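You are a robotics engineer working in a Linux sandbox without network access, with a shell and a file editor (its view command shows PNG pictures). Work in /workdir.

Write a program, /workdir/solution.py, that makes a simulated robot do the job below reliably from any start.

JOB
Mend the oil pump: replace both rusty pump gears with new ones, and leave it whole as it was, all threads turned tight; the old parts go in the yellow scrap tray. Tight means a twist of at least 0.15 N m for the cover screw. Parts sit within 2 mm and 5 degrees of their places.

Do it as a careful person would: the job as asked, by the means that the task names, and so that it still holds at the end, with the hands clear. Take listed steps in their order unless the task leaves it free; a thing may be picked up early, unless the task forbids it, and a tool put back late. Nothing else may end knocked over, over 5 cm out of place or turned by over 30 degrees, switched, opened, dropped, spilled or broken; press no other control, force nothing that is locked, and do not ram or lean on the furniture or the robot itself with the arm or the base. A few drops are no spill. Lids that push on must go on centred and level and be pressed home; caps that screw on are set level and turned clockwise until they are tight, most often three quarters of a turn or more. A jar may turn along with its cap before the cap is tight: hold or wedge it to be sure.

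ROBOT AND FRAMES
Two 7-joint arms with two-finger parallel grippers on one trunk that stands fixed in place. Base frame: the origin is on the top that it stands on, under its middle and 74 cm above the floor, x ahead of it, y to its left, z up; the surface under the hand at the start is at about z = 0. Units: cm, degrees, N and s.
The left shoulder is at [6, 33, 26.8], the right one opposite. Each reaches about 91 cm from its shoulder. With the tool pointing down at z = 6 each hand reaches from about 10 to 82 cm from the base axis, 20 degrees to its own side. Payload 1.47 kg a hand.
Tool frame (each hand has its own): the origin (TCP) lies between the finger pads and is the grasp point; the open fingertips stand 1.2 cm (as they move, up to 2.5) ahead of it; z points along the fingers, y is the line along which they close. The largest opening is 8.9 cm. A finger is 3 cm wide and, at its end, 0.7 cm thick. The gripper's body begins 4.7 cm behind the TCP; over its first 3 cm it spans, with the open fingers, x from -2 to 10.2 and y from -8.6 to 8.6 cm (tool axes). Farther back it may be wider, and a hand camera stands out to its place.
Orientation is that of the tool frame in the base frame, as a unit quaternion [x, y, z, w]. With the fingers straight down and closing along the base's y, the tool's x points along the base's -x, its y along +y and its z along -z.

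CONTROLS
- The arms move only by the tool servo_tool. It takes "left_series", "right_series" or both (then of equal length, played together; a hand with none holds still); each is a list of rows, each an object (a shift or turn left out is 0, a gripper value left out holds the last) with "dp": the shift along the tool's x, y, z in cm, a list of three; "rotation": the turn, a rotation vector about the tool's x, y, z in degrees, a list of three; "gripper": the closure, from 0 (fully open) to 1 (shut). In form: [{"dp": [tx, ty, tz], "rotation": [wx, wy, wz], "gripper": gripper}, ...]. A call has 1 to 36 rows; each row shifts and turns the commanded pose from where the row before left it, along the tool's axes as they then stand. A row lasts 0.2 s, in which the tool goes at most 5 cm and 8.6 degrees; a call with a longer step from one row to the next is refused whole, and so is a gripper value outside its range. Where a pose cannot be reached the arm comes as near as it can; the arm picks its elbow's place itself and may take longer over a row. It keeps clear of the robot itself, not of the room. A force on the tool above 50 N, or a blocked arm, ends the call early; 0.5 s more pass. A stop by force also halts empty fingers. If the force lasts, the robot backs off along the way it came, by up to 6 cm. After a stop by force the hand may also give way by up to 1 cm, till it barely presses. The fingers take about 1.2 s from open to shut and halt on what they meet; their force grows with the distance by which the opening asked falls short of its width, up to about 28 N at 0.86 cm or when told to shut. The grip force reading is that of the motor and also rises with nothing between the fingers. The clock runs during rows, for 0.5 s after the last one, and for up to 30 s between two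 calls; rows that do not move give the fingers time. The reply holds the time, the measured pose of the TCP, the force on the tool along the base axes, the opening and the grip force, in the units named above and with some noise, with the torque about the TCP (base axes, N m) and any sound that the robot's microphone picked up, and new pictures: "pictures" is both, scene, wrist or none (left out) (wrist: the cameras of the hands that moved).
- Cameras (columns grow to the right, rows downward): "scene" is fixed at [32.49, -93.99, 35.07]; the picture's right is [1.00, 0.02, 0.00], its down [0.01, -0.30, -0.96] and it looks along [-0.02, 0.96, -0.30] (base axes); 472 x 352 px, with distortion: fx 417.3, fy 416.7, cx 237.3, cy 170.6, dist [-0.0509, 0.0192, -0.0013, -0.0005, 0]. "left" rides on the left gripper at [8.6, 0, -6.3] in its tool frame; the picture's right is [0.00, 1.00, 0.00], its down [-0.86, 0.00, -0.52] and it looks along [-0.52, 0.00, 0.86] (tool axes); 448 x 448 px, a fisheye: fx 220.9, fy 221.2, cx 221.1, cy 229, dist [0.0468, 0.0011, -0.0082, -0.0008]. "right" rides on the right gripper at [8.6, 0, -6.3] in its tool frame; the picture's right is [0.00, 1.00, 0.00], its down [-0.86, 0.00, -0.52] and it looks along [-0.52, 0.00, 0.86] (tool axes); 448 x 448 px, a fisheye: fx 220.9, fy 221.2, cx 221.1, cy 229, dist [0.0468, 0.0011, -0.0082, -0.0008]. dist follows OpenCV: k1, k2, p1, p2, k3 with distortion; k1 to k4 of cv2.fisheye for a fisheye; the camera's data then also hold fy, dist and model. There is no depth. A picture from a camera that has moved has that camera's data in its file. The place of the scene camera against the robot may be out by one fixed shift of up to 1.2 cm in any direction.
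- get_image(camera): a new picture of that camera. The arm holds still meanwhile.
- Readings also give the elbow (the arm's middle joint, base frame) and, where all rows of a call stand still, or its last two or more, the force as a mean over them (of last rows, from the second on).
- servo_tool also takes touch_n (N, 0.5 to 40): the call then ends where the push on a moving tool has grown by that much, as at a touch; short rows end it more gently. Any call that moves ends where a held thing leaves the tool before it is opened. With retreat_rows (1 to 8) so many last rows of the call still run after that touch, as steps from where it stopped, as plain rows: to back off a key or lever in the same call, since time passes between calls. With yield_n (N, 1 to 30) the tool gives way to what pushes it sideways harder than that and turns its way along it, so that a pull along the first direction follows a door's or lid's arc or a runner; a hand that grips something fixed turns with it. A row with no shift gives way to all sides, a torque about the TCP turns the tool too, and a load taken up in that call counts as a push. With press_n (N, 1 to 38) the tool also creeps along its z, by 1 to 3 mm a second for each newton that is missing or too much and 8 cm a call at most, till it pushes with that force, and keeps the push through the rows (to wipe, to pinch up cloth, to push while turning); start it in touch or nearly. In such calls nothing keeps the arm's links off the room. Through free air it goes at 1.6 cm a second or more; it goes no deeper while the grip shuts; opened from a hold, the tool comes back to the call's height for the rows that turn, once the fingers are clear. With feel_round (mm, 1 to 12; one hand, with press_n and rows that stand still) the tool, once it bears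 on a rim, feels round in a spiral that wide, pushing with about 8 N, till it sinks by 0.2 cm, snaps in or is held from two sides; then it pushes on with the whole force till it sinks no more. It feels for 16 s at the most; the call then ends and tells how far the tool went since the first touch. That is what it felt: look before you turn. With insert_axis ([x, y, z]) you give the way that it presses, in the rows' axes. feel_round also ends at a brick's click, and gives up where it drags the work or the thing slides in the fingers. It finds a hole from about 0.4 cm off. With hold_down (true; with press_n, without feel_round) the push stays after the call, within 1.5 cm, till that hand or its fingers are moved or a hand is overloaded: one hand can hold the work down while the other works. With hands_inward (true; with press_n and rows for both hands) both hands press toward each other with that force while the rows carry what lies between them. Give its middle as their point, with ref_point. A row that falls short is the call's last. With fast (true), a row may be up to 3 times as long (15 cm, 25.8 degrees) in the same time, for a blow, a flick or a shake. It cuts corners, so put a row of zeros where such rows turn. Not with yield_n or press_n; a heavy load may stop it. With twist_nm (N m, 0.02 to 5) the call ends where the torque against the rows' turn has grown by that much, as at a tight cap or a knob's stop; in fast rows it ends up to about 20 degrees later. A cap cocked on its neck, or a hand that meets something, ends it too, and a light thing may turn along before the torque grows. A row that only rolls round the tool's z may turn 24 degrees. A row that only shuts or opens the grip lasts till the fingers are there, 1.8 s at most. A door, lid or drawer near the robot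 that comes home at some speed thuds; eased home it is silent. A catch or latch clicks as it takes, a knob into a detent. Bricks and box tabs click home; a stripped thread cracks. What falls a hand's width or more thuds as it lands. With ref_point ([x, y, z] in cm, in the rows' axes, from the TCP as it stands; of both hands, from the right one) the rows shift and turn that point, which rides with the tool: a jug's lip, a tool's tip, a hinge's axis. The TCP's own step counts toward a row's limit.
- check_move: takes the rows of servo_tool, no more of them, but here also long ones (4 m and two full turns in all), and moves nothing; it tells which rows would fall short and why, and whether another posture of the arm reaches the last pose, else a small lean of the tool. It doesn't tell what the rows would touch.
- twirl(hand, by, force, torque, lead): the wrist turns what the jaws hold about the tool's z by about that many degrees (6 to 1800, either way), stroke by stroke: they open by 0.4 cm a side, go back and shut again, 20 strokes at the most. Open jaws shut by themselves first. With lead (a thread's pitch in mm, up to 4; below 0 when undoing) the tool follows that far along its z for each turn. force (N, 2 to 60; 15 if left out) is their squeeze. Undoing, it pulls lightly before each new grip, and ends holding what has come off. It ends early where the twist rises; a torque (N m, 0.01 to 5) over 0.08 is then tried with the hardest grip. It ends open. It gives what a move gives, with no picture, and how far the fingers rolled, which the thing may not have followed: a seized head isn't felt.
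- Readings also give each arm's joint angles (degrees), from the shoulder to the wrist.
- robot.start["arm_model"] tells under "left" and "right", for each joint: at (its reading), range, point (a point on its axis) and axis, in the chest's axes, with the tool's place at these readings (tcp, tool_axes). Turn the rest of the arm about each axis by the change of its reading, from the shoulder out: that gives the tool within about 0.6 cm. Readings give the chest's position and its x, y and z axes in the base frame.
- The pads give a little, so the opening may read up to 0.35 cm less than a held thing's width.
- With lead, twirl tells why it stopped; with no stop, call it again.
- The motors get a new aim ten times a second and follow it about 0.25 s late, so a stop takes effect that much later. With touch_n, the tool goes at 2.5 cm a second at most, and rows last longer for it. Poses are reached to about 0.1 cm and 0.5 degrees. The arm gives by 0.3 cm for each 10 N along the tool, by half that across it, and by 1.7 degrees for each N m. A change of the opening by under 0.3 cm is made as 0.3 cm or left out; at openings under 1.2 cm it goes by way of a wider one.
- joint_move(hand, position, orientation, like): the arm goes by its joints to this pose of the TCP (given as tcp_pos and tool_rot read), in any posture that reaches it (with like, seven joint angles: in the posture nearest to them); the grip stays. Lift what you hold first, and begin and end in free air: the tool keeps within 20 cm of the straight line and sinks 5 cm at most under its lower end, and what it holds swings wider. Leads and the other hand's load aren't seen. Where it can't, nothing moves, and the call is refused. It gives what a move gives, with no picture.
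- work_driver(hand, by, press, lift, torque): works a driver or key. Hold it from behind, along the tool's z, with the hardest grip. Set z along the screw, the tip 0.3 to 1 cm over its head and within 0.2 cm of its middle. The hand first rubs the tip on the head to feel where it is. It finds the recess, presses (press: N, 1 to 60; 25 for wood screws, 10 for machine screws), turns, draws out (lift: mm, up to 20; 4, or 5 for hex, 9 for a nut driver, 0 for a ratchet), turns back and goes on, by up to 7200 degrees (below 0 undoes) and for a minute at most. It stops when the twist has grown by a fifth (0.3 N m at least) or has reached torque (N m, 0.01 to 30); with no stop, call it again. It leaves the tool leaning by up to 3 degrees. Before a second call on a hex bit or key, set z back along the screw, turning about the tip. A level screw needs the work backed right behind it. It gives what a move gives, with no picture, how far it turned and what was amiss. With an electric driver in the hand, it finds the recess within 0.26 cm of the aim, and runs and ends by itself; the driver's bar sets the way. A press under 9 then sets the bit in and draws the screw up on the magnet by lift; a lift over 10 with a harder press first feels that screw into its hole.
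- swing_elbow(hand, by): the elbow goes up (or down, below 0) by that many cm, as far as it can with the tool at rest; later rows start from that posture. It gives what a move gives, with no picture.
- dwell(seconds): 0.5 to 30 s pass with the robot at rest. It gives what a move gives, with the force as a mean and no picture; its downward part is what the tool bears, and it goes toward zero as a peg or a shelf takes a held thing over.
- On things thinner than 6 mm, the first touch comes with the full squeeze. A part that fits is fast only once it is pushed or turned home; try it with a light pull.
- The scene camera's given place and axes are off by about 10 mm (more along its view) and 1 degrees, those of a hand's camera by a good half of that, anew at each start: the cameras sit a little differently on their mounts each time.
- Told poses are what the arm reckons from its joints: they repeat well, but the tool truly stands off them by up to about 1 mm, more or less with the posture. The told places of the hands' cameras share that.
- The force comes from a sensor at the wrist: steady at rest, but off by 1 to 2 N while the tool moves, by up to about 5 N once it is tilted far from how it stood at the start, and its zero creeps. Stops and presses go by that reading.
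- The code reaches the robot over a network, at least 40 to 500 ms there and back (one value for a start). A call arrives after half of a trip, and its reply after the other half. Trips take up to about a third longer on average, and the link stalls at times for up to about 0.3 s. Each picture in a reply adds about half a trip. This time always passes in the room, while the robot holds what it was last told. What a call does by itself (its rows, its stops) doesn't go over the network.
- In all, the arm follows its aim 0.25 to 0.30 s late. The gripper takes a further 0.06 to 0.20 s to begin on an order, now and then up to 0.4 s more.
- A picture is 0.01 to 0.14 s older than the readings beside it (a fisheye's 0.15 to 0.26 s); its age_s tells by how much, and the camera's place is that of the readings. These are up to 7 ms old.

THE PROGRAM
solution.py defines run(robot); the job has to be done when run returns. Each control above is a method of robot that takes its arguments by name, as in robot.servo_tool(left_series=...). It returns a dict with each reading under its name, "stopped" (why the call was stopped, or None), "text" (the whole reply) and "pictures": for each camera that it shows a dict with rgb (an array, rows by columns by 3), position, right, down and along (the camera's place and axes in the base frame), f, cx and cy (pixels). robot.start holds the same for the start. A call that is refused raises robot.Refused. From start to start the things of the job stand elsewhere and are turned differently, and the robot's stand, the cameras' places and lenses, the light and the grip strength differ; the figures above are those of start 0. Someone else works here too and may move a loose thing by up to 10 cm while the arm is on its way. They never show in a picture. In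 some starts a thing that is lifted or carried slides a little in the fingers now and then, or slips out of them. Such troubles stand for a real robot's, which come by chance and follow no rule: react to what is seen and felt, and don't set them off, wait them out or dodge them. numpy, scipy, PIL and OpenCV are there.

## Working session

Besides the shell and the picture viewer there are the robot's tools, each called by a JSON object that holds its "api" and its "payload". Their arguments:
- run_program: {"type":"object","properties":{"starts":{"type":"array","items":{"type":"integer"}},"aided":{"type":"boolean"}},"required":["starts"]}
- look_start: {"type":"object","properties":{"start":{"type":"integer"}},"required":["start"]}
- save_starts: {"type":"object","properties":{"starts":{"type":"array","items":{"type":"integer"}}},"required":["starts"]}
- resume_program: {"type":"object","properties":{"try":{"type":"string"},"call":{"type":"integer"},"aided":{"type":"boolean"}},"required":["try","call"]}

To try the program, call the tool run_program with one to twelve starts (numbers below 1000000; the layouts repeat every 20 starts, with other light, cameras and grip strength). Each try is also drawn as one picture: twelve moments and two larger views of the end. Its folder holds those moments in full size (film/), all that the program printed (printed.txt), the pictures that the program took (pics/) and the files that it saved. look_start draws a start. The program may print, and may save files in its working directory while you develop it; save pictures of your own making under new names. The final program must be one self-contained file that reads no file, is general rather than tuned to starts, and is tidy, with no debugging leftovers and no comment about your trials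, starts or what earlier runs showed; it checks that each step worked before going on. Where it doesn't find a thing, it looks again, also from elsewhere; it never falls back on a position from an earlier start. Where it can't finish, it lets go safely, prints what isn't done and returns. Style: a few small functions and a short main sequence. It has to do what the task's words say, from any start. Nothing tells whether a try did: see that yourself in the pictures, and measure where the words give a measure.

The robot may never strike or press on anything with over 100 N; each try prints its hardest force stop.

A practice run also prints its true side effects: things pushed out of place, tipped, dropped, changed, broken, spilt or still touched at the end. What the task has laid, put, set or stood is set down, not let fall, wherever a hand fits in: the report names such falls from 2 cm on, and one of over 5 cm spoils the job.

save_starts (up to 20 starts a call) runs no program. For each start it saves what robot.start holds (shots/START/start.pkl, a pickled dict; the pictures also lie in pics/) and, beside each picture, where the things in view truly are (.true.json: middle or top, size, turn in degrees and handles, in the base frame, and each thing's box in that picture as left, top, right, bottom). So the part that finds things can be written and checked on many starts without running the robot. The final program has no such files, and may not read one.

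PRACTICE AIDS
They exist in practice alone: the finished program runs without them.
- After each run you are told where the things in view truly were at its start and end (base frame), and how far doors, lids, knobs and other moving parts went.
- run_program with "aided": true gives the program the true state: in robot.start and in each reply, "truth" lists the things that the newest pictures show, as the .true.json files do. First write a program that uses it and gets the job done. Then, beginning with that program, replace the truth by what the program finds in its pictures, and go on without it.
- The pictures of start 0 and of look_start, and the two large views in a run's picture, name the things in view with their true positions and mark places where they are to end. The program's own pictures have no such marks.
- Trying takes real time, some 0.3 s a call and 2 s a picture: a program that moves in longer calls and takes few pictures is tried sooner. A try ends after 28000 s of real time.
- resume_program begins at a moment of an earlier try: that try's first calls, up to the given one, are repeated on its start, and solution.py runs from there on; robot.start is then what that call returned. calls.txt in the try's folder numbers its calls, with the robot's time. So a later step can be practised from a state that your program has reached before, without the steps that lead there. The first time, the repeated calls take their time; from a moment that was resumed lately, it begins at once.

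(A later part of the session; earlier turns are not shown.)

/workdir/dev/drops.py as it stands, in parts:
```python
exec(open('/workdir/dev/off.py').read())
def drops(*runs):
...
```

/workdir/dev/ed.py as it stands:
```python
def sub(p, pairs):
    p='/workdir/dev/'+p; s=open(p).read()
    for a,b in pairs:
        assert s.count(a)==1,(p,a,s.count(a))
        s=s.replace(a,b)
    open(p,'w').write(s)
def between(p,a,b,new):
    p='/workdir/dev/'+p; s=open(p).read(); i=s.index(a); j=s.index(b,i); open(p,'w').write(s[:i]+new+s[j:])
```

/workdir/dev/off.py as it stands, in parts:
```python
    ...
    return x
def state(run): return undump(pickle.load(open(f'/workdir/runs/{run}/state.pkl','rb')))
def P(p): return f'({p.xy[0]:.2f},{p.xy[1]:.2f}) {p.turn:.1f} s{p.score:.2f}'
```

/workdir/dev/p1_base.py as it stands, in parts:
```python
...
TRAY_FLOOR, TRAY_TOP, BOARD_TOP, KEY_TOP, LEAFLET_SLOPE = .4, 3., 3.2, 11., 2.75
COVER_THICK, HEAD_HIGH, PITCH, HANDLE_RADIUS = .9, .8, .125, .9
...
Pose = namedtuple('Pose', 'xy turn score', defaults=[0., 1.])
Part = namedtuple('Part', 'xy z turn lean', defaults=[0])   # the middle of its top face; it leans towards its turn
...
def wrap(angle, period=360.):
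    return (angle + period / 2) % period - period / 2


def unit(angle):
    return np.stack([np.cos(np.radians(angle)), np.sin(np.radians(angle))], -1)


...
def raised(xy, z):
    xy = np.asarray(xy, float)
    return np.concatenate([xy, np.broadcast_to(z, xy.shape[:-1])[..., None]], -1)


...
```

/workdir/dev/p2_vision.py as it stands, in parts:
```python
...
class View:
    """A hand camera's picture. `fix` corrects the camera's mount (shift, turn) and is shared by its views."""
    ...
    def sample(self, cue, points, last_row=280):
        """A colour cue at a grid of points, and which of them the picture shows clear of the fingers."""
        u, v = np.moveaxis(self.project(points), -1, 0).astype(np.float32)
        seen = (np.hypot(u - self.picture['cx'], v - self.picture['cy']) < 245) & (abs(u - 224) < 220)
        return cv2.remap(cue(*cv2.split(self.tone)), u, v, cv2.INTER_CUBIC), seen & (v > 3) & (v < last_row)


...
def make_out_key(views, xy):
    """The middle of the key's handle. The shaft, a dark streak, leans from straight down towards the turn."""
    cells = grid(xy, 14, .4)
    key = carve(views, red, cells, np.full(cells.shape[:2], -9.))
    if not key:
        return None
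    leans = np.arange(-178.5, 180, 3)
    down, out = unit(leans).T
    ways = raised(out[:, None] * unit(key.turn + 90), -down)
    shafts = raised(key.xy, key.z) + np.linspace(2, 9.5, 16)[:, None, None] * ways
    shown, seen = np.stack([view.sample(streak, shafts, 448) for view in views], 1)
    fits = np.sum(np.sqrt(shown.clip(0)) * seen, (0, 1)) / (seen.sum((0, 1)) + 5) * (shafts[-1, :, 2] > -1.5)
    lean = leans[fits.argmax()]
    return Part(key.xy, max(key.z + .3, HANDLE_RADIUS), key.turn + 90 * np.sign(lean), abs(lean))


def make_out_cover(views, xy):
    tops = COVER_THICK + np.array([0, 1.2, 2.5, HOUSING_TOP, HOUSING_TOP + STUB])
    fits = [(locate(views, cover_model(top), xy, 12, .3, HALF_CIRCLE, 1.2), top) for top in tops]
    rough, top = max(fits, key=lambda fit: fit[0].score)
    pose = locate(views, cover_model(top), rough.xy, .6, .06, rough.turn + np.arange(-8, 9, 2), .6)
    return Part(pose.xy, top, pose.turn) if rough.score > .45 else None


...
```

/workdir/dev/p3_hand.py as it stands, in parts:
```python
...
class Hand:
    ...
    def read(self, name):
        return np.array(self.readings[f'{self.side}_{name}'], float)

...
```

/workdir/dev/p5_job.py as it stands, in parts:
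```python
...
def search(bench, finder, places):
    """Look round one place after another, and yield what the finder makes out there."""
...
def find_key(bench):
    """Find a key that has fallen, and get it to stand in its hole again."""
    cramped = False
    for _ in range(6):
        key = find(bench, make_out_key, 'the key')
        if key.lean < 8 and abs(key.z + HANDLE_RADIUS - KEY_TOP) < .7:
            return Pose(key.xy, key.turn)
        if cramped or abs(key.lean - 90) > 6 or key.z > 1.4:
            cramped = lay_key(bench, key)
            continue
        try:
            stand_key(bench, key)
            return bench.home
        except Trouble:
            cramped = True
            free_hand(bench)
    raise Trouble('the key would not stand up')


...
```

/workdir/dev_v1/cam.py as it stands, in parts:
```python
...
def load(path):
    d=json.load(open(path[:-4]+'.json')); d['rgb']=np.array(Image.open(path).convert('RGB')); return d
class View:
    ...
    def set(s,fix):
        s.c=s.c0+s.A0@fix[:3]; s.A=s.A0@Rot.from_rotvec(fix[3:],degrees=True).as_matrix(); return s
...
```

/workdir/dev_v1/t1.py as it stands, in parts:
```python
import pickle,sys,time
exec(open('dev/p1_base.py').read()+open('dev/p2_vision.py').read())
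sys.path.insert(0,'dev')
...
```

{"api": "run_program", "payload": {"starts": [3,4,5,8,12,13], "aided": true}}

```text
start 3: the program ran to its end; ended at 962 s after 567 calls; force stops 0; side effects: none; picture: runs/027_start3/film.png
truly, at the start (base frame, cm): new pump gear middle [32.1, 8.2, 2.6], turned -170.0 degrees; new pump gear middle [12.8, 7.8, 2.6], turned -130.0 degrees; pump cover middle [22.2, 13.0, 6.1], turned -90.0 degrees; cover screw middle [18.7, 16.1, 5.4], turned -90.0 degrees; cover screw middle [25.7, 9.9, 5.4], turned -90.0 degrees; yellow scrap tray top [14.8, -14.8, 0.4], turned -115.0 degrees; red hex key middle [35.0, 33.1, 5.7], turned -128.0 degrees; leaflet middle [54.1, 5.2, 13.3], turned -94.0 degrees; gear board middle [31.7, 35.6, 1.6], turned -128.0 degrees
truly, at the end (base frame, cm): new pump gear middle [32.1, 8.2, 2.6], turned -170.0 degrees; new pump gear middle [12.8, 7.8, 2.6], turned -130.0 degrees; pump cover middle [22.2, 13.0, 6.1], turned -90.0 degrees; cover screw middle [18.7, 16.1, 5.4], turned -108.0 degrees; cover screw middle [25.7, 9.9, 5.4], turned -113.0 degrees; yellow scrap tray top [14.8, -14.8, 0.4], turned -115.0 degrees; red hex key middle [35.1, 33.1, 5.7], turned 52.0 degrees; gear board middle [31.7, 35.6, 1.6], turned -128.0 degrees; connecting rod middle [31.0, -88.0, 8.0], turned -90.0 degrees; leaflet middle [54.1, 5.2, 13.3], turned -94.0 degrees; new piston middle [19.0, -90.5, 2.4], turned -66.0 degrees; rod rack middle [31.0, -88.0, 5.1], turned -90.0 degrees; gudgeon pin middle [22.7, -77.0, 3.8], turned -90.0 degrees; pin board middle [25.5, -77.0, 2.4], turned -90.0 degrees
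tighten_screw: let go
ok True tighten_screw: let go
ok True t 961.2 calls 567

start 4: the program ran to its end; ended at 880 s after 538 calls; force stops 0; side effects: none; picture: runs/027_start4/film.png
truly, at the start (base frame, cm): new pump gear middle [38.8, -7.2, 2.6], turned 97.0 degrees; new pump gear middle [32.1, -1.4, 2.6], turned 52.0 degrees; pump cover middle [27.2, -12.0, 6.1], turned -90.0 degrees; cover screw middle [23.7, -8.9, 5.4], turned -90.0 degrees; cover screw middle [30.7, -15.1, 5.4], turned -90.0 degrees; yellow scrap tray top [40.8, -42.1, 0.4], turned -109.0 degrees; red hex key middle [24.6, 10.8, 5.7], turned -111.0 degrees; yellow scrap tray middle [40.8, -42.1, 1.5], turned -109.0 degrees; leaflet middle [62.1, -22.5, 13.3], turned -89.0 degrees; gear board middle [20.6, 12.3, 1.6], turned -111.0 degrees
truly, at the end (base frame, cm): new pump gear middle [41.4, 0.3, 2.1], turned 163.0 degrees; new pump gear middle [32.1, -1.4, 2.6], turned 52.0 degrees; pump cover middle [27.2, -12.0, 6.1], turned -90.0 degrees; cover screw middle [23.7, -8.9, 5.4], turned -109.0 degrees; cover screw middle [30.7, -15.1, 5.4], turned -111.0 degrees; yellow scrap tray top [40.8, -42.1, 0.4], turned -109.0 degrees; red hex key middle [24.8, 11.4, 5.7], turned 70.0 degrees; gear board middle [20.7, 12.6, 1.6], turned -109.0 degrees; gudgeon pin middle [27.7, -102.0, 3.8], turned -90.0 degrees; pin board middle [30.5, -102.0, 2.4], turned -90.0 degrees; connecting rod middle [36.0, -113.0, 8.0], turned -90.0 degrees
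tighten_screw: let go
tighten_screw: a part slipped out of the fingers
ok True tighten_screw: let go
ok True t 879.5 calls 538

start 5: the program ran to its end; ended at 696 s after 385 calls; force stops 0; side effects: none; picture: runs/027_start5/film.png
truly, at the start (base frame, cm): new pump gear middle [15.0, -0.3, 2.6], turned 42.0 degrees; new pump gear middle [30.2, 19.6, 2.6], turned 158.0 degrees; pump cover middle [27.2, -12.0, 6.1], turned -90.0 degrees; cover screw middle [23.7, -8.9, 5.4], turned -90.0 degrees; cover screw middle [30.7, -15.1, 5.4], turned -90.0 degrees; yellow scrap tray top [37.2, -35.8, 0.4], turned -67.0 degrees; red hex key middle [43.2, 5.1, 5.7], turned -106.0 degrees; yellow scrap tray middle [37.2, -35.8, 1.5], turned -67.0 degrees; leaflet middle [61.3, -8.6, 13.3], turned -89.0 degrees; gear board middle [39.2, 6.3, 1.6], turned -106.0 degrees
truly, at the end (base frame, cm): new pump gear middle [15.0, -0.3, 2.6], turned 42.0 degrees; new pump gear middle [30.2, 19.6, 2.6], turned 158.0 degrees; pump cover middle [27.2, -12.0, 6.1], turned -90.0 degrees; cover screw middle [23.7, -8.9, 5.4], turned -106.0 degrees; cover screw middle [30.7, -15.1, 5.4], turned -110.0 degrees; yellow scrap tray top [37.2, -35.8, 0.4], turned -67.0 degrees; red hex key middle [42.7, 5.2, 5.7], turned 73.0 degrees; gear board middle [38.6, 6.3, 1.6], turned -108.0 degrees; leaflet middle [61.4, -8.6, 13.3], turned -89.0 degrees; yellow scrap tray middle [37.2, -35.8, 1.5], turned -67.0 degrees
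tighten_screw: let go
ok True tighten_screw: let go
ok True t 695.4 calls 385

start 8: the program ran to its end; ended at 468 s after 315 calls; force stops 0; side effects: none; picture: runs/027_start8/film.png
truly, at the start (base frame, cm): new pump gear middle [37.1, -20.2, 2.6], turned -155.0 degrees; new pump gear middle [15.7, -5.6, 2.6], turned 161.0 degrees; pump cover middle [27.2, -22.0, 6.1], turned -90.0 degrees; cover screw middle [23.7, -18.9, 5.4], turned -90.0 degrees; cover screw middle [30.7, -25.1, 5.4], turned -90.0 degrees; yellow scrap tray top [19.4, -52.9, 0.4], turned -84.0 degrees; red hex key middle [34.8, -3.6, 5.7], turned -84.0 degrees; leaflet middle [61.0, -22.5, 13.3], turned -84.0 degrees; gear board middle [30.6, -4.1, 1.6], turned -84.0 degrees; yellow scrap tray middle [19.4, -52.9, 1.5], turned -84.0 degrees
truly, at the end (base frame, cm): new pump gear middle [37.1, -20.2, 2.6], turned -155.0 degrees; new pump gear middle [15.7, -5.6, 2.6], turned 161.0 degrees; pump cover middle [27.2, -22.0, 6.1], turned -90.0 degrees; cover screw middle [23.7, -18.9, 5.4], turned -105.0 degrees; cover screw middle [30.7, -25.1, 5.4], turned -107.0 degrees; yellow scrap tray top [19.4, -52.9, 0.4], turned -84.0 degrees; red hex key middle [34.8, -3.9, 5.7], turned -84.0 degrees; gear board middle [30.6, -4.1, 1.6], turned -84.0 degrees; leaflet middle [61.0, -22.5, 13.3], turned -84.0 degrees
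tighten_screw: let go
ok True tighten_screw: let go
ok True t 467.9 calls 315

start 12: the program ran to its end; ended at 589 s after 414 calls; force stops 0; side effects: none; picture: runs/027_start12/film.png
truly, at the start (base frame, cm): new pump gear middle [19.5, 3.5, 2.6], turned -90.0 degrees; new pump gear middle [37.2, -16.0, 2.6], turned -163.0 degrees; pump cover middle [27.2, -12.0, 6.1], turned -90.0 degrees; cover screw middle [23.7, -8.9, 5.4], turned -90.0 degrees; cover screw middle [30.7, -15.1, 5.4], turned -90.0 degrees; yellow scrap tray top [23.5, -45.4, 0.4], turned -88.0 degrees; red hex key middle [43.6, 12.3, 5.7], turned -76.0 degrees; leaflet middle [60.7, -9.8, 13.3], turned -90.0 degrees; gear board middle [39.5, 11.2, 1.6], turned -76.0 degrees; yellow scrap tray middle [23.5, -45.4, 1.5], turned -88.0 degrees
truly, at the end (base frame, cm): new pump gear middle [19.5, 3.5, 2.6], turned -90.0 degrees; new pump gear middle [37.2, -16.0, 2.6], turned -163.0 degrees; pump cover middle [27.2, -12.0, 6.1], turned -90.0 degrees; cover screw middle [23.7, -8.9, 5.4], turned -90.0 degrees; cover screw middle [30.7, -15.1, 5.4], turned -111.0 degrees; yellow scrap tray top [23.5, -45.4, 0.4], turned -88.0 degrees; red hex key middle [41.1, 4.8, 4.8], turned -36.0 degrees; gear board middle [39.4, 11.2, 1.6], turned -76.0 degrees; leaflet middle [60.7, -9.8, 13.3], turned -90.0 degrees; gudgeon pin middle [27.7, -102.0, 3.8], turned -90.0 degrees; pin board middle [30.5, -102.0, 2.4], turned -90.0 degrees; connecting rod middle [36.0, -113.0, 8.0], turned -90.0 degrees
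tighten_screw: let go
ok True tighten_screw: let go
tighten_screw: the key could not be taken up
tighten_screw: the key could not be taken up
tighten_screw: the key could not be taken up
LIMIT in 
t 588.6 calls 414

start 13: the program ran to its end; ended at 700 s after 525 calls; force stops 0; side effects: none; picture: runs/027_start13/film.png
truly, at the start (base frame, cm): new pump gear middle [14.8, 9.6, 2.6], turned -54.0 degrees; new pump gear middle [29.2, -1.3, 2.6], turned -64.0 degrees; pump cover middle [27.2, 8.0, 6.1], turned -90.0 degrees; cover screw middle [23.7, 11.1, 5.4], turned -90.0 degrees; cover screw middle [30.7, 4.9, 5.4], turned -90.0 degrees; yellow scrap tray top [20.2, -16.7, 0.4], turned -69.0 degrees; red hex key middle [35.5, 26.0, 5.7], turned -106.0 degrees; leaflet middle [54.2, 16.1, 13.3], turned -88.0 degrees; gear board middle [31.5, 27.1, 1.6], turned -106.0 degrees; yellow scrap tray middle [20.2, -16.7, 1.5], turned -69.0 degrees
truly, at the end (base frame, cm): new pump gear middle [14.8, 9.6, 2.6], turned -54.0 degrees; new pump gear middle [29.2, -1.3, 2.6], turned -64.0 degrees; pump cover middle [27.2, 8.0, 6.1], turned -90.0 degrees; cover screw middle [23.7, 11.1, 5.4], turned -107.0 degrees; cover screw middle [30.7, 4.9, 5.4], turned -107.0 degrees; yellow scrap tray top [20.2, -16.7, 0.4], turned -69.0 degrees; red hex key middle [35.4, 26.2, 5.7], turned 74.0 degrees; gear board middle [31.3, 27.1, 1.6], turned -106.0 degrees; leaflet middle [54.2, 16.1, 13.3], turned -88.0 degrees; yellow scrap tray middle [20.2, -16.7, 1.5], turned -69.0 degrees
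tighten_screw: let go
ok True tighten_screw: let go
ok True t 699.9 calls 525
```

```bash
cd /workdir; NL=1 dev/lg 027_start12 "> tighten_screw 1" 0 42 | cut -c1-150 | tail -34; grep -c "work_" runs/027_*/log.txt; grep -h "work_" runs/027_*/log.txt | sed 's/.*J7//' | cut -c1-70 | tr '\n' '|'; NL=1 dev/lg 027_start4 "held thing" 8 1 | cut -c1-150
```

```text
#250 > free_hand 
#251 > tighten_screw 1
#251 > hold_key 
#251 > find_key 
#251 > find make_out_key the key
#255 pic right red hex key[41.1, 4.8, 4.8]y-36T111
#275 = carve list6 red arr(71, 71, 2) arr(71, 71) -> P([37.9 2.14],3.13,143.51,0)
#299 = carve list6 red arr(71, 71, 2) arr(71, 71) -> P([37.94 2.22],2.98,145.18,0)
#299 < find P([37.94 2.22],3.28,55.18,136.50)
#299 > lay_key P([37.94 2.22],3.28,55.18,136.50)
#303 > take_key_anyhow P([37.94 2.22],3.28,55.18,136.50)
#333 = calibrate list7 P([ 27.11 -12.07],0.24,25) -> P([ 27.04 -11.92],-0.08,26)
#333 > snatch BY_SHAFT P([41.28 7.02],9.44,55.18,136.50) [ 55.18 235.18]
#334 > take BY_SHAFT P([41.28 7.02],9.44,55.18,136.50) G([41.28 7.02],10.39,55.18,0)
#336 l 13 t3 [41.21,6.94,10.39] h54.9 w 2.65 F [-0.10,0.40,0.30] Tz -0.01 
#338 ! take Trouble('the fingers did not get hold of a part')
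#338 ! snatch Trouble('the fingers did not get hold of a part')
#338 ! take_key_anyhow Trouble('the key could not be taken up')
#338 ! lay_key Trouble('the key could not be taken up')
#338 ! find_key Trouble('the key could not be taken up')
#338 ! hold_key Trouble('the key could not be taken up')
#338 ! tighten_screw Trouble('the key could not be taken up')
#338 > free_hand 
#340 > tighten_screw 1
#340 > hold_key 
#340 > find_key 
#340 > find make_out_key the key
#364 = carve list6 red arr(71, 71, 2) arr(71, 71) -> P([37.83 2.4 ],3.10,144.48,0)
#364 < find P([37.83 2.4 ],3.40,54.48,136.50)
#364 > lay_key P([37.83 2.4 ],3.40,54.48,136.50)
#368 > take_key_anyhow P([37.83 2.4 ],3.40,54.48,136.50)
#369 > snatch BY_SHAFT P([41.23 7.16],9.57,54.48,136.50) [ 54.48 234.48]
#370 > take BY_SHAFT P([41.23 7.16],9.57,54.48,136.50) G([41.23 7.16],10.52,54.48,0)
#372 r 13 t3 [41.32,7.10,10.45] h54.4 w 2.60 F [-0.40,0.00,0.20] Tz 0.00 
runs/027_start12/log.txt:1
runs/027_start13/log.txt:2
runs/027_start3/log.txt:2
runs/027_start4/log.txt:2
runs/027_start5/log.txt:2
runs/027_start8/log.txt:2
 -28.90 turned: 4.0 / stopped: the twist has grown| -28.80 turned: 18.0 / stopped: the twist has grown| -62.20 turned: 4.0 / stopped: the twist has grown| -48.60 turned: 35.0 / stopped: the twist has grown| 9.50 turned: 19.0 / stopped: the twist has grown| -26.70 turned: 4.0 / stopped: the twist has grown| -69.20 turned: 64.0 / stopped: the twist has grown| 7.10 turned: 19.0 / stopped: the twist has grown| -41.80 turned: 4.0 / stopped: the twist has grown| 0.90 turned: 18.0 / stopped: the twist has grown| 75.60 turned: 18.0 / stopped: the twist has grown|#68 > find make_out_key the key
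#72 pic right red hex key[24.4, 10.6, 5.7]y-111T3
#92 = carve list6 red arr(71, 71, 2) arr(71, 71) -> P([24.26 10.44],9.85,69.34,0)
#92 < find P([24.26 10.44],10.15,-20.66,13.50)
#92 > lay_key P([24.26 10.44],10.15,-20.66,13.50)
#100 > take_key_anyhow P([24.26 10.44],10.15,-20.66,13.50)
#101 > take BY_BOTH_ENDS P([24.26 10.44],10.15,-20.66,13.50) G([24.61 10.31],11.63,159.34,55)
#103 r 7 t3 [24.58,10.28,11.55] h159.2 w 8.90 F [-0.50,0.50,0.60] Tz 0.03 
#105 r 7 t14 [24.58,10.28,14.33] h159.3 w 6.14 F [-0.40,0.60,0.40] Tz 0.03 STOP7 the held thing lef
#106 r 11 t3 [24.58,10.35,13.65] h159.4 w 0.00 F [-0.60,0.80,0.80] Tz 0.05 STOP2 the force on the t
```

```bash
cd /workdir; python3 - <<'E'
exec(open('/workdir/dev/ed.py').read())
between('p2_vision.py','    leans = np.arange(-178.5','def make_out_cover','''    leans, skews = (a.ravel() for a in np.meshgrid(np.arange(-178.5, 180, 3), np.arange(-42, 43, 7)))
    down, out = unit(leans).T
    ways = raised(out[:, None] * unit(key.turn + 90 + skews), -down)
    shafts = raised(key.xy, key.z) + np.linspace(2, 9.5, 16)[:, None, None] * ways
    shown, seen = np.stack([view.sample(streak, shafts, 448) for view in views], 1)
    fits = np.sum(np.sqrt(shown.clip(0)) * seen, (0, 1)) / (seen.sum((0, 1)) + 5) - .03 * (skews != 0)
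    best = np.argmax(fits * (shafts[-1, :, 2] > -1.5))
    return Part(key.xy, max(key.z + .3, HANDLE_RADIUS), key.turn + skews[best] + 90 * np.sign(leans[best]), abs(leans[best]))


''')
sub('p5_job.py',[("if key.lean < 8 and abs(key.z + HANDLE_RADIUS - KEY_TOP) < .7:\n            return Pose(key.xy, key.turn)","if abs(key.z + HANDLE_RADIUS - KEY_TOP) < .6:\n            return Pose(key.xy, key.turn)")])
E
cat > dev/finds.py <<'E'
exec(open('/workdir/dev/off.py').read())
import re
def finds(pattern, name):
    """(run, call, views of the last look_round, xy, truth) for every finished search of a thing"""
    for f in sorted(glob.glob(f'/workdir/runs/{pattern}/state.pkl')):
        run=f.split('/')[-2]; raw=pickle.load(open(f,'rb'))['views']; truth=None; start=0; rounds=[]
        for l in open(f.replace('state.pkl','log.txt')):
            m=re.match(r'\s*[\d.]+ #(\d+)',l)
            if not m: continue
            n=int(m[1]); t=re.findall(name+r'\[([^]]*)\]y(-?\d+)(?:T(\d+))?',l)
            if t: truth=(np.array(eval(t[-1][0])),int(t[-1][1]),int(t[-1][2] or 0))
            if '= use' in l and 'find' in ''.join(w for k,s,w,v in raw if k>n)[:200]: rounds.append((n,np.array(re.search(r'\[([^]]*)\]',l)[1].split(),float)))
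            if '< find ' in l and ('key' in name)==('make_out_key' in last):
                a,xy=[r for r in rounds if r[0]<n-4][-1]
                yield run,n,[View(v[1],v[2]) for k,s,w,v in raw if a<k<=n][-6:],xy,truth
            if '> find ' in l: last=l
E
cat > /tmp/b.py <<'E'
exec(open('/workdir/dev/finds.py').read())
seen=set()
for run,n,V,xy,(c,yaw,tilt) in finds('02[67]_*','red hex key'):
    if (run,tuple(c.round(0))) in seen: continue
    seen.add((run,tuple(c.round(0))))
    k=make_out_key(V,xy); d,o=unit(k.lean); mid=raised(k.xy+4.4*o*unit(k.turn),k.z-4.4*d)
    print(run[:3]+run[9:],n,len(V),c,tilt,f'z{k.z:.1f} lean {k.lean:.0f} dturn {wrap(k.turn-yaw-90,180):.0f}',(mid-c).round(1))
E
python3 /tmp/b.py
```

```text
02612 138 4 [48.6  6.6  0.9] 90 z1.0 lean 88 dturn 1 [-0.1  0.1  0. ]
0263 151 3 [44.  -1.2  3. ] 80 z3.6 lean 82 dturn 13 [-0.  -0.3  0. ]
0264 122 6 [ 31.5 -31.8   5.3] 180 z1.3 lean 178 dturn -1 [-0.1 -0.   0.4]
0265 122 6 [ 39.4 -11.4   0.9] 90 z1.0 lean 88 dturn 0 [-0.   0.2 -0.1]
0265 161 6 [23.4 11.   0.9] 90 z1.0 lean 88 dturn -0 [-0.1  0.2 -0. ]
0265 200 6 [41.2 -9.2  0.9] 90 z1.0 lean 88 dturn 0 [-0.   0.2 -0. ]
0265 317 6 [23.5 11.   0.9] 90 z1.0 lean 88 dturn -0 [-0.1  0.2 -0. ]
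0265 435 6 [ 9.7 -9.2  0.9] 90 z1.0 lean 88 dturn 0 [-0.2  0.1 -0.1]
0265 489 6 [43.2  5.2  5.7] 0 z10.0 lean 2 dturn 0 [-0.   0.1 -0.1]
0265 539 6 [21.4 -7.3  2.4] 102 z1.3 lean 112 dturn -0 [-0.1  0.2  0.6]
0266 123 6 [ 21.8 -20.8   1.4] 90 z1.3 lean 88 dturn -0 [-0.3 -0.1 -0.2]
0266 162 6 [ 34.8 -11.4   0.9] 90 z0.9 lean 88 dturn -0 [-0.1  0.2 -0.1]
0266 217 6 [31.6  9.7  5.7] 2 z10.3 lean 2 dturn 2 [-0.2 -0.1  0.2]
0266 323 6 [ 35.4 -19.    0.9] 90 z0.9 lean 88 dturn 1 [ 0.2 -0.1 -0.1]
0266 378 6 [31.3  9.8  5.7] 2 z10.1 lean 4 dturn 0 [ 0.1 -0.2  0. ]
0267 122 6 [ 34.6 -36.    4. ] 103 z3.0 lean 104 dturn 8 [-0.1  0.1  0.1]
0267 180 6 [41.1  1.2  0.9] 90 z1.0 lean 88 dturn 0 [ 0.1 -0.2 -0. ]
0267 235 6 [23.6  4.2  5.7] 2 z10.5 lean 4 dturn 2 [0.1 0.  0.4]
0267 355 4 [ -1.8 -24.4   0.9] 90 z1.0 lean 88 dturn -0 [-0.2 -0.2 -0. ]
02712 92 6 [43.6 12.3  5.7] 0 z10.1 lean 22 dturn -1 [1.5 0.4 0.3]
02712 130 6 [ 40.4 -35.8   5.3] 180 z1.4 lean 178 dturn 1 [-0.  -0.2  0.5]
02712 168 6 [ 44.1 -48.4   0.9] 90 z1.0 lean 86 dturn 1 [-0.   0.1 -0.2]
02712 299 6 [41.1  4.8  4.8] 111 z3.3 lean 80 dturn -34 [ 0.9 -1.1 -2.3]
02713 95 5 [41.1 19.3  0.9] 90 z1.2 lean 86 dturn -1 [ 0.3  0.1 -0.1]
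02713 212 6 [ 39.9 -13.6   0.9] 90 z1.1 lean 86 dturn -0 [ 0.   0.3 -0.1]
02713 341 6 [40.3 15.5  0.9] 90 z1.2 lean 86 dturn 1 [-0.1  0.2 -0.1]
02713 452 6 [ 40.8 -13.8   0.9] 90 z1.1 lean 88 dturn 1 [-0.   0.1  0.1]
0273 109 4 [24.5 33.2  4.3] 134 z1.4 lean 134 dturn 0 [-0.1  0.2  0.2]Traceback (most recent call last):
  File "/tmp/b.py", line 6, in <module>
    k=make_out_key(V,xy); d,o=unit(k.lean); mid=raised(k.xy+4.4*o*unit(k.turn),k.z-4.4*d)
                                   ^^^^^^
AttributeError: 'NoneType' object has no attribute 'lean'
```

```bash
cd /workdir && wc -l dev/*.py && cat dev/p1_base.py dev/p3_hand.py
```

```text
    60 dev/c1.py
    31 dev/cam.py
    12 dev/drops.py
    22 dev/e1.py
    21 dev/e10.py
     7 dev/e11.py
    17 dev/e2.py
    19 dev/e3.py
    25 dev/e4.py
    25 dev/e5.py
    20 dev/e6.py
    48 dev/e7.py
    34 dev/e8.py
    21 dev/e9.py
     8 dev/ed.py
    16 dev/finds.py
    88 dev/lib0.py
     7 dev/m_key.py
    11 dev/mont.py
    40 dev/motion0.py
    25 dev/off.py
    62 dev/p1_base.py
   284 dev/p2_vision.py
   191 dev/p3_hand.py
   205 dev/p4_bench.py
   539 dev/p5_job.py
    21 dev/plan_plot.py
    28 dev/r1.py
    25 dev/r2.py
    21 dev/s1.py
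    13 dev/seats.py
    34 dev/t1.py
    19 dev/t2.py
    35 dev/t3.py
    20 dev/t4.py
    99 dev/tail.py
    29 dev/x1.py
    49 dev/x2.py
    21 dev/x3.py
  2252 total
"""Mend the oil pump: swap its two rusty gears for new ones and screw the cover down again."""
from collections import namedtuple
from contextlib import suppress

import cv2
import numpy as np
from scipy import ndimage
from scipy.optimize import least_squares
from scipy.spatial.transform import Rotation

# The parts, in cm. Places on the pump are counted from its middle; its long side is its y.
BOLTS = [(5.5, 7.4), (5.5, -7.4), (-5.5, -7.4), (-5.5, 7.4)]
SCREWS = [(3.5, -3.1), (-3.5, 3.1)]
SHAFTS = [(0, 1.75), (0, -1.75)]
PLATE_TOP, BOLT_TOP, HOUSING_TOP, COVER_TOP, GEAR_TOP = .8, 1.25, 4.8, 5.7, 3.7
TRAY_FLOOR, TRAY_TOP, BOARD_TOP, KEY_TOP, LEAFLET_SLOPE = .4, 3., 3.2, 11., 2.75
COVER_THICK, HEAD_HIGH, PITCH, HANDLE_RADIUS = .9, .8, .125, .9
STUB, STUB_WIDTH, GEAR_THICK, GEAR_AREA, TOOTH = 1.5, 1.2, 2.2, 11., 36.
PHASES = (18., 0.)      # the turns at which the left and the right gear mesh
GEAR_MIDDLE = {0: 2.6, 46: 2.24, 90: 2.08}      # its height for each lean at which a gear comes to rest
HOVER = 14.5    # at this height of the TCP the empty hand clears everything on the bench
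TIP = 2.45      # the nearly shut fingertips stand this far ahead of the TCP

Pose = namedtuple('Pose', 'xy turn score', defaults=[0., 1.])
Part = namedtuple('Part', 'xy z turn lean', defaults=[0])   # the middle of its top face; it leans towards its turn


class Trouble(Exception):
    """A step did not work out."""


class Lost(Exception):
    """A thing is nowhere on the bench."""


def wrap(angle, period=360.):
    return (angle + period / 2) % period - period / 2


def unit(angle):
    return np.stack([np.cos(np.radians(angle)), np.sin(np.radians(angle))], -1)


def bearing(v):
    return np.degrees(np.arctan2(v[1], v[0]))


def apart(a, b):
    return np.linalg.norm(np.subtract(a, b), axis=-1)


def raised(xy, z):
    xy = np.asarray(xy, float)
    return np.concatenate([xy, np.broadcast_to(z, xy.shape[:-1])[..., None]], -1)


def placed(points, pose):
    """Points of a thing's own frame in the base frame."""
    points = np.array(points, float)
    points[..., :2] = pose.xy + points[..., :1] * unit(pose.turn) + points[..., 1:2] * unit(pose.turn + 90)
    return points


# ---------------------------------------------------------------- moving
# A Goal's heading is the direction in which the camera stands out from the hand; its tilt lifts that side.

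Goal = namedtuple('Goal', 'xy z heading tilt', defaults=[0.])
Load = namedtuple('Load', 'hold point turn')    # how a part is held; its place and turn against the tool


def tool_axes(heading, tilt):
    return Rotation.from_euler('ZXY', np.stack(np.broadcast_arrays(heading, 180, tilt), -1), degrees=True)


def aim(xy, z, point, heading, tilt=0.):
    """The goal that brings a point of the tool's frame to this place."""
    tcp = raised(xy, z) - tool_axes(heading, tilt).apply(point)
    return Goal(tcp[:2], tcp[2], heading, tilt)


def closure(opening):
    return float(np.clip(1 - opening / 8.87, 0, 1))


def hand_outline(goal, openings):
    """Points on the outside of the fingers, the gripper's body and its camera."""
    profile = [(TIP, 0), (TIP, .7), (1.5, 1), (.5, 1.2), (-1.5, 2.4), (-3, 3.8), (-4.7, 4.2), (-4.7, 2.5), (-4.7, 1)]
    fingers = [(x, side * (opening / 2 + out), z - (max(opening - 1.8, 0) / 6.4) ** 2) for x in np.linspace(-1.5, 1.5, 5)
               for side in (-1, 1) for opening in np.ravel(openings) for z, out in profile]
    camera = [(x, y, -4.7) for x in np.linspace(-2, 10.2, 11) for y in (-2.2, -.7, .7, 2.2)]
    body = [p for z in np.arange(-7.7, -30, -3) for p in disc((0, 0), 5, z)[::2]]
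    return tool_axes(goal.heading, goal.tilt).apply(fingers + camera + body) + raised(goal.xy, goal.z)


class Hand:
    def __init__(self, robot, side):
        model = robot.start['arm_model'][side]
        self.robot, self.side, self.readings = robot, side, dict(robot.start)
        self.base = np.array(model['point'][0][:2])
        self.wrist_sense = -np.sign(np.dot(model['axis'][6], model['tool_axes'][2]))
        self.fix = np.zeros(6)      # see View
        self.pump = None            # where this arm, with its own small errors, finds the pump
        self.load = None            # what it holds
        self.trail = None           # where the part that it went for was last
        self.parked = False
        self.track(afresh=True)

    def read(self, name):
        return np.array(self.readings[f'{self.side}_{name}'], float)

    def track(self, afresh=False):
        """Follow the commanded pose, from which rows start: single readings scatter round it."""
        position, axes = self.read('tcp_pos'), Rotation.from_quat(self.read('tool_rot'))
        if afresh:
            self.position, self.axes, self.count = position, axes, 1
        else:
            self.count = min(self.count + 1, 8)
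            self.position = self.position + (position - self.position) / self.count
            self.axes = self.axes * (self.axes.inv() * axes) ** (1 / self.count)

    @property
    def here(self):
        x, y, z = self.axes.as_matrix().T
        return Goal(self.position[:2], self.position[2], bearing(y) + 90, np.degrees(np.arctan2(x[2], -z[2])))

    def swing(self, goal, near=0.):
        """The heading against the direction from the arm's base, which is about what the last joint reads."""
        return near + wrap(goal.heading - bearing(goal.xy - self.base) - near)

    @property
    def wrist(self):
        return self.swing(self.here, self.wrist_sense * self.read('joint angles')[6])

    def slack(self, xy):
        """How far a place lies inside the arm's reach with the tool pointing down, and off the other arm."""
        distance = apart(xy, self.base)
        return np.min([distance - 17.5, 70 - distance, apart(xy, self.base * [1, -1]) - 23], 0)

    def path(self, goals, step=4.6, turn=8.):
        """Poses along straight lines that bend round the arm's own base and never wind the wrist up."""
        poses, start, swing = [], self.here, self.wrist
        for goal in goals:
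            line = np.linspace([*start.xy, start.z, swing, start.tilt],
                               [*goal.xy, goal.z, self.swing(goal), goal.tilt], 1000)
            offset = line[:, :2] - self.base
            distance = apart(offset, 0)
            line[:, :2] = self.base + offset * np.maximum(1, min(26, *distance[[0, -1]]) / distance)[:, None]
            line[:, 3] += bearing(offset.T)
            change = np.diff(line, axis=0)
            effort = np.r_[0, np.maximum(apart(change[:, :3], 0) / step, apart(change[:, 3:], 0) / turn).cumsum()]
            marks = np.linspace(0, effort[-1], int(np.ceil(effort[-1] - .01)) + 1)[1:]
            knots = np.transpose([np.interp(marks, effort, column) for column in line.T])
            poses += [(knot[:3], tool_axes(*knot[3:])) for knot in knots]
            start, swing = goal, self.swing(goal)
        return poses

    def rows(self, poses):
        starts = [(self.position, self.axes)] + poses
        return [{'dp': axes.inv().apply(goal - position).tolist(),
                 'rotation': (axes.inv() * goal_axes).as_rotvec(degrees=True).tolist()}
                for (position, axes), (goal, goal_axes) in zip(starts, poses)]

    def servo(self, rows, **options):
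        """Play rows and tell whether they were stopped."""
        self.readings = self.robot.servo_tool(**{f'{self.side}_series': rows}, **options)
        self.parked, stopped = False, bool(self.readings['stopped'])
        if stopped and 'touch_n' in options:
            self.position = raised(self.position[:2], self.read('tcp_pos')[2])
        elif stopped or 'press_n' in options:
            self.track(afresh=True)
        else:
            for row in rows:
                self.position = self.position + self.axes.apply(row.get('dp', [0, 0, 0]))
                self.axes = self.axes * Rotation.from_rotvec(row.get('rotation', [0, 0, 0]), degrees=True)
        if self.load:
            self.trail = self.position[:2]
        if apart(self.read('tcp_pos'), self.position) > .8:
            self.track(afresh=True)
            raise Trouble('the arm fell short')
        if self.load and self.read('width') < .3:
            self.load = None
            raise Trouble('a part slipped out of the fingers')
        return stopped

    def route(self, goal, height):
        """Up, across at the given height or more, and down."""
        return [end._replace(z=max(end.z, height)) for end in (self.here, goal)] + [goal]

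    def can_reach(self, goal):
        rows = self.rows(self.path(self.route(goal, HOVER)))
        if len(rows) > 36:
            rows = self.rows(self.path(self.route(goal, HOVER), 12, 24))
        return not rows or 'fall short' not in self.robot.check_move(**{f'{self.side}_series': rows})['text']

    def move(self, *goals, opening=None):
        poses = self.path(goals, 2. if self.load else 4.6) or [(self.position, self.axes)]
        for i in range(0, len(poses), 36):
            rows = self.rows(poses[i:i + 36])
            if opening is not None:
                rows[0]['gripper'] = closure(opening)
            if self.servo(rows):
                raise Trouble('the arm was stopped on its way')
        self.track()

    def travel(self, goal, height=HOVER, opening=None):
        self.move(*self.route(goal, height), opening=opening)

    def rise(self, height=HOVER):
        if self.here.z < height:
            self.move(self.here._replace(z=height))

    def park(self):
        if not self.parked:
            side = np.sign(self.base[1]) * 80
            self.travel(Goal(self.base + 58 * unit(side), 40., side))
            self.parked = True

    def lower(self, z, slow=.5, beyond=.5):
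        """Sink to a touch that is expected at about this height of the TCP; tell by how much it came higher."""
        top = self.here.z
        slow = min(z + slow, top)
        levels = np.r_[np.linspace(top, slow, min(6, int((top - slow) / 2) + 1) + 1)[1:],
                       np.linspace(slow, z - beyond, min(30, int(abs(slow - z + beyond) / .125) + 1) + 1)[1:]]
        self.servo(self.rows([(raised(self.here.xy, level), self.axes) for level in levels]), touch_n=3)
        return self.here.z - z

    def pull(self):
        """Lift a little, and tell whether that went freely."""
        poses = [(self.position + [0, 0, up], self.axes) for up in (.1, .2, .4, .7, 1.2, 2, 2.8)]
        return not self.servo(self.rows(poses), touch_n=14)

    def feel(self):
        """Feel round for the hole that the load has missed, and push it in."""
        self.servo([{}, {}], press_n=6, feel_round=5, insert_axis=self.axes.inv().apply([0, 0, -1]).tolist())

    def grip(self, opening):
        if opening:
            self.load = None
        self.servo([{'gripper': closure(opening)}])
        return self.read('width')

    def let_go(self):
        self.grip(self.read('width') + 1.1)

    def roll(self, degrees, pitch=0.):
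        """Rows that turn the hand clockwise, seen from above, and follow a thread."""
        n = int(abs(degrees) / 23.5) + 1
        return [{'rotation': [0, 0, degrees / n], 'dp': [0, 0, pitch * degrees / n / 360]}] * n

    def look(self):
        self.readings = self.robot.dwell(seconds=.5)
        return View(self.robot.get_image(camera=self.side)['pictures'][self.side], self.fix)
```

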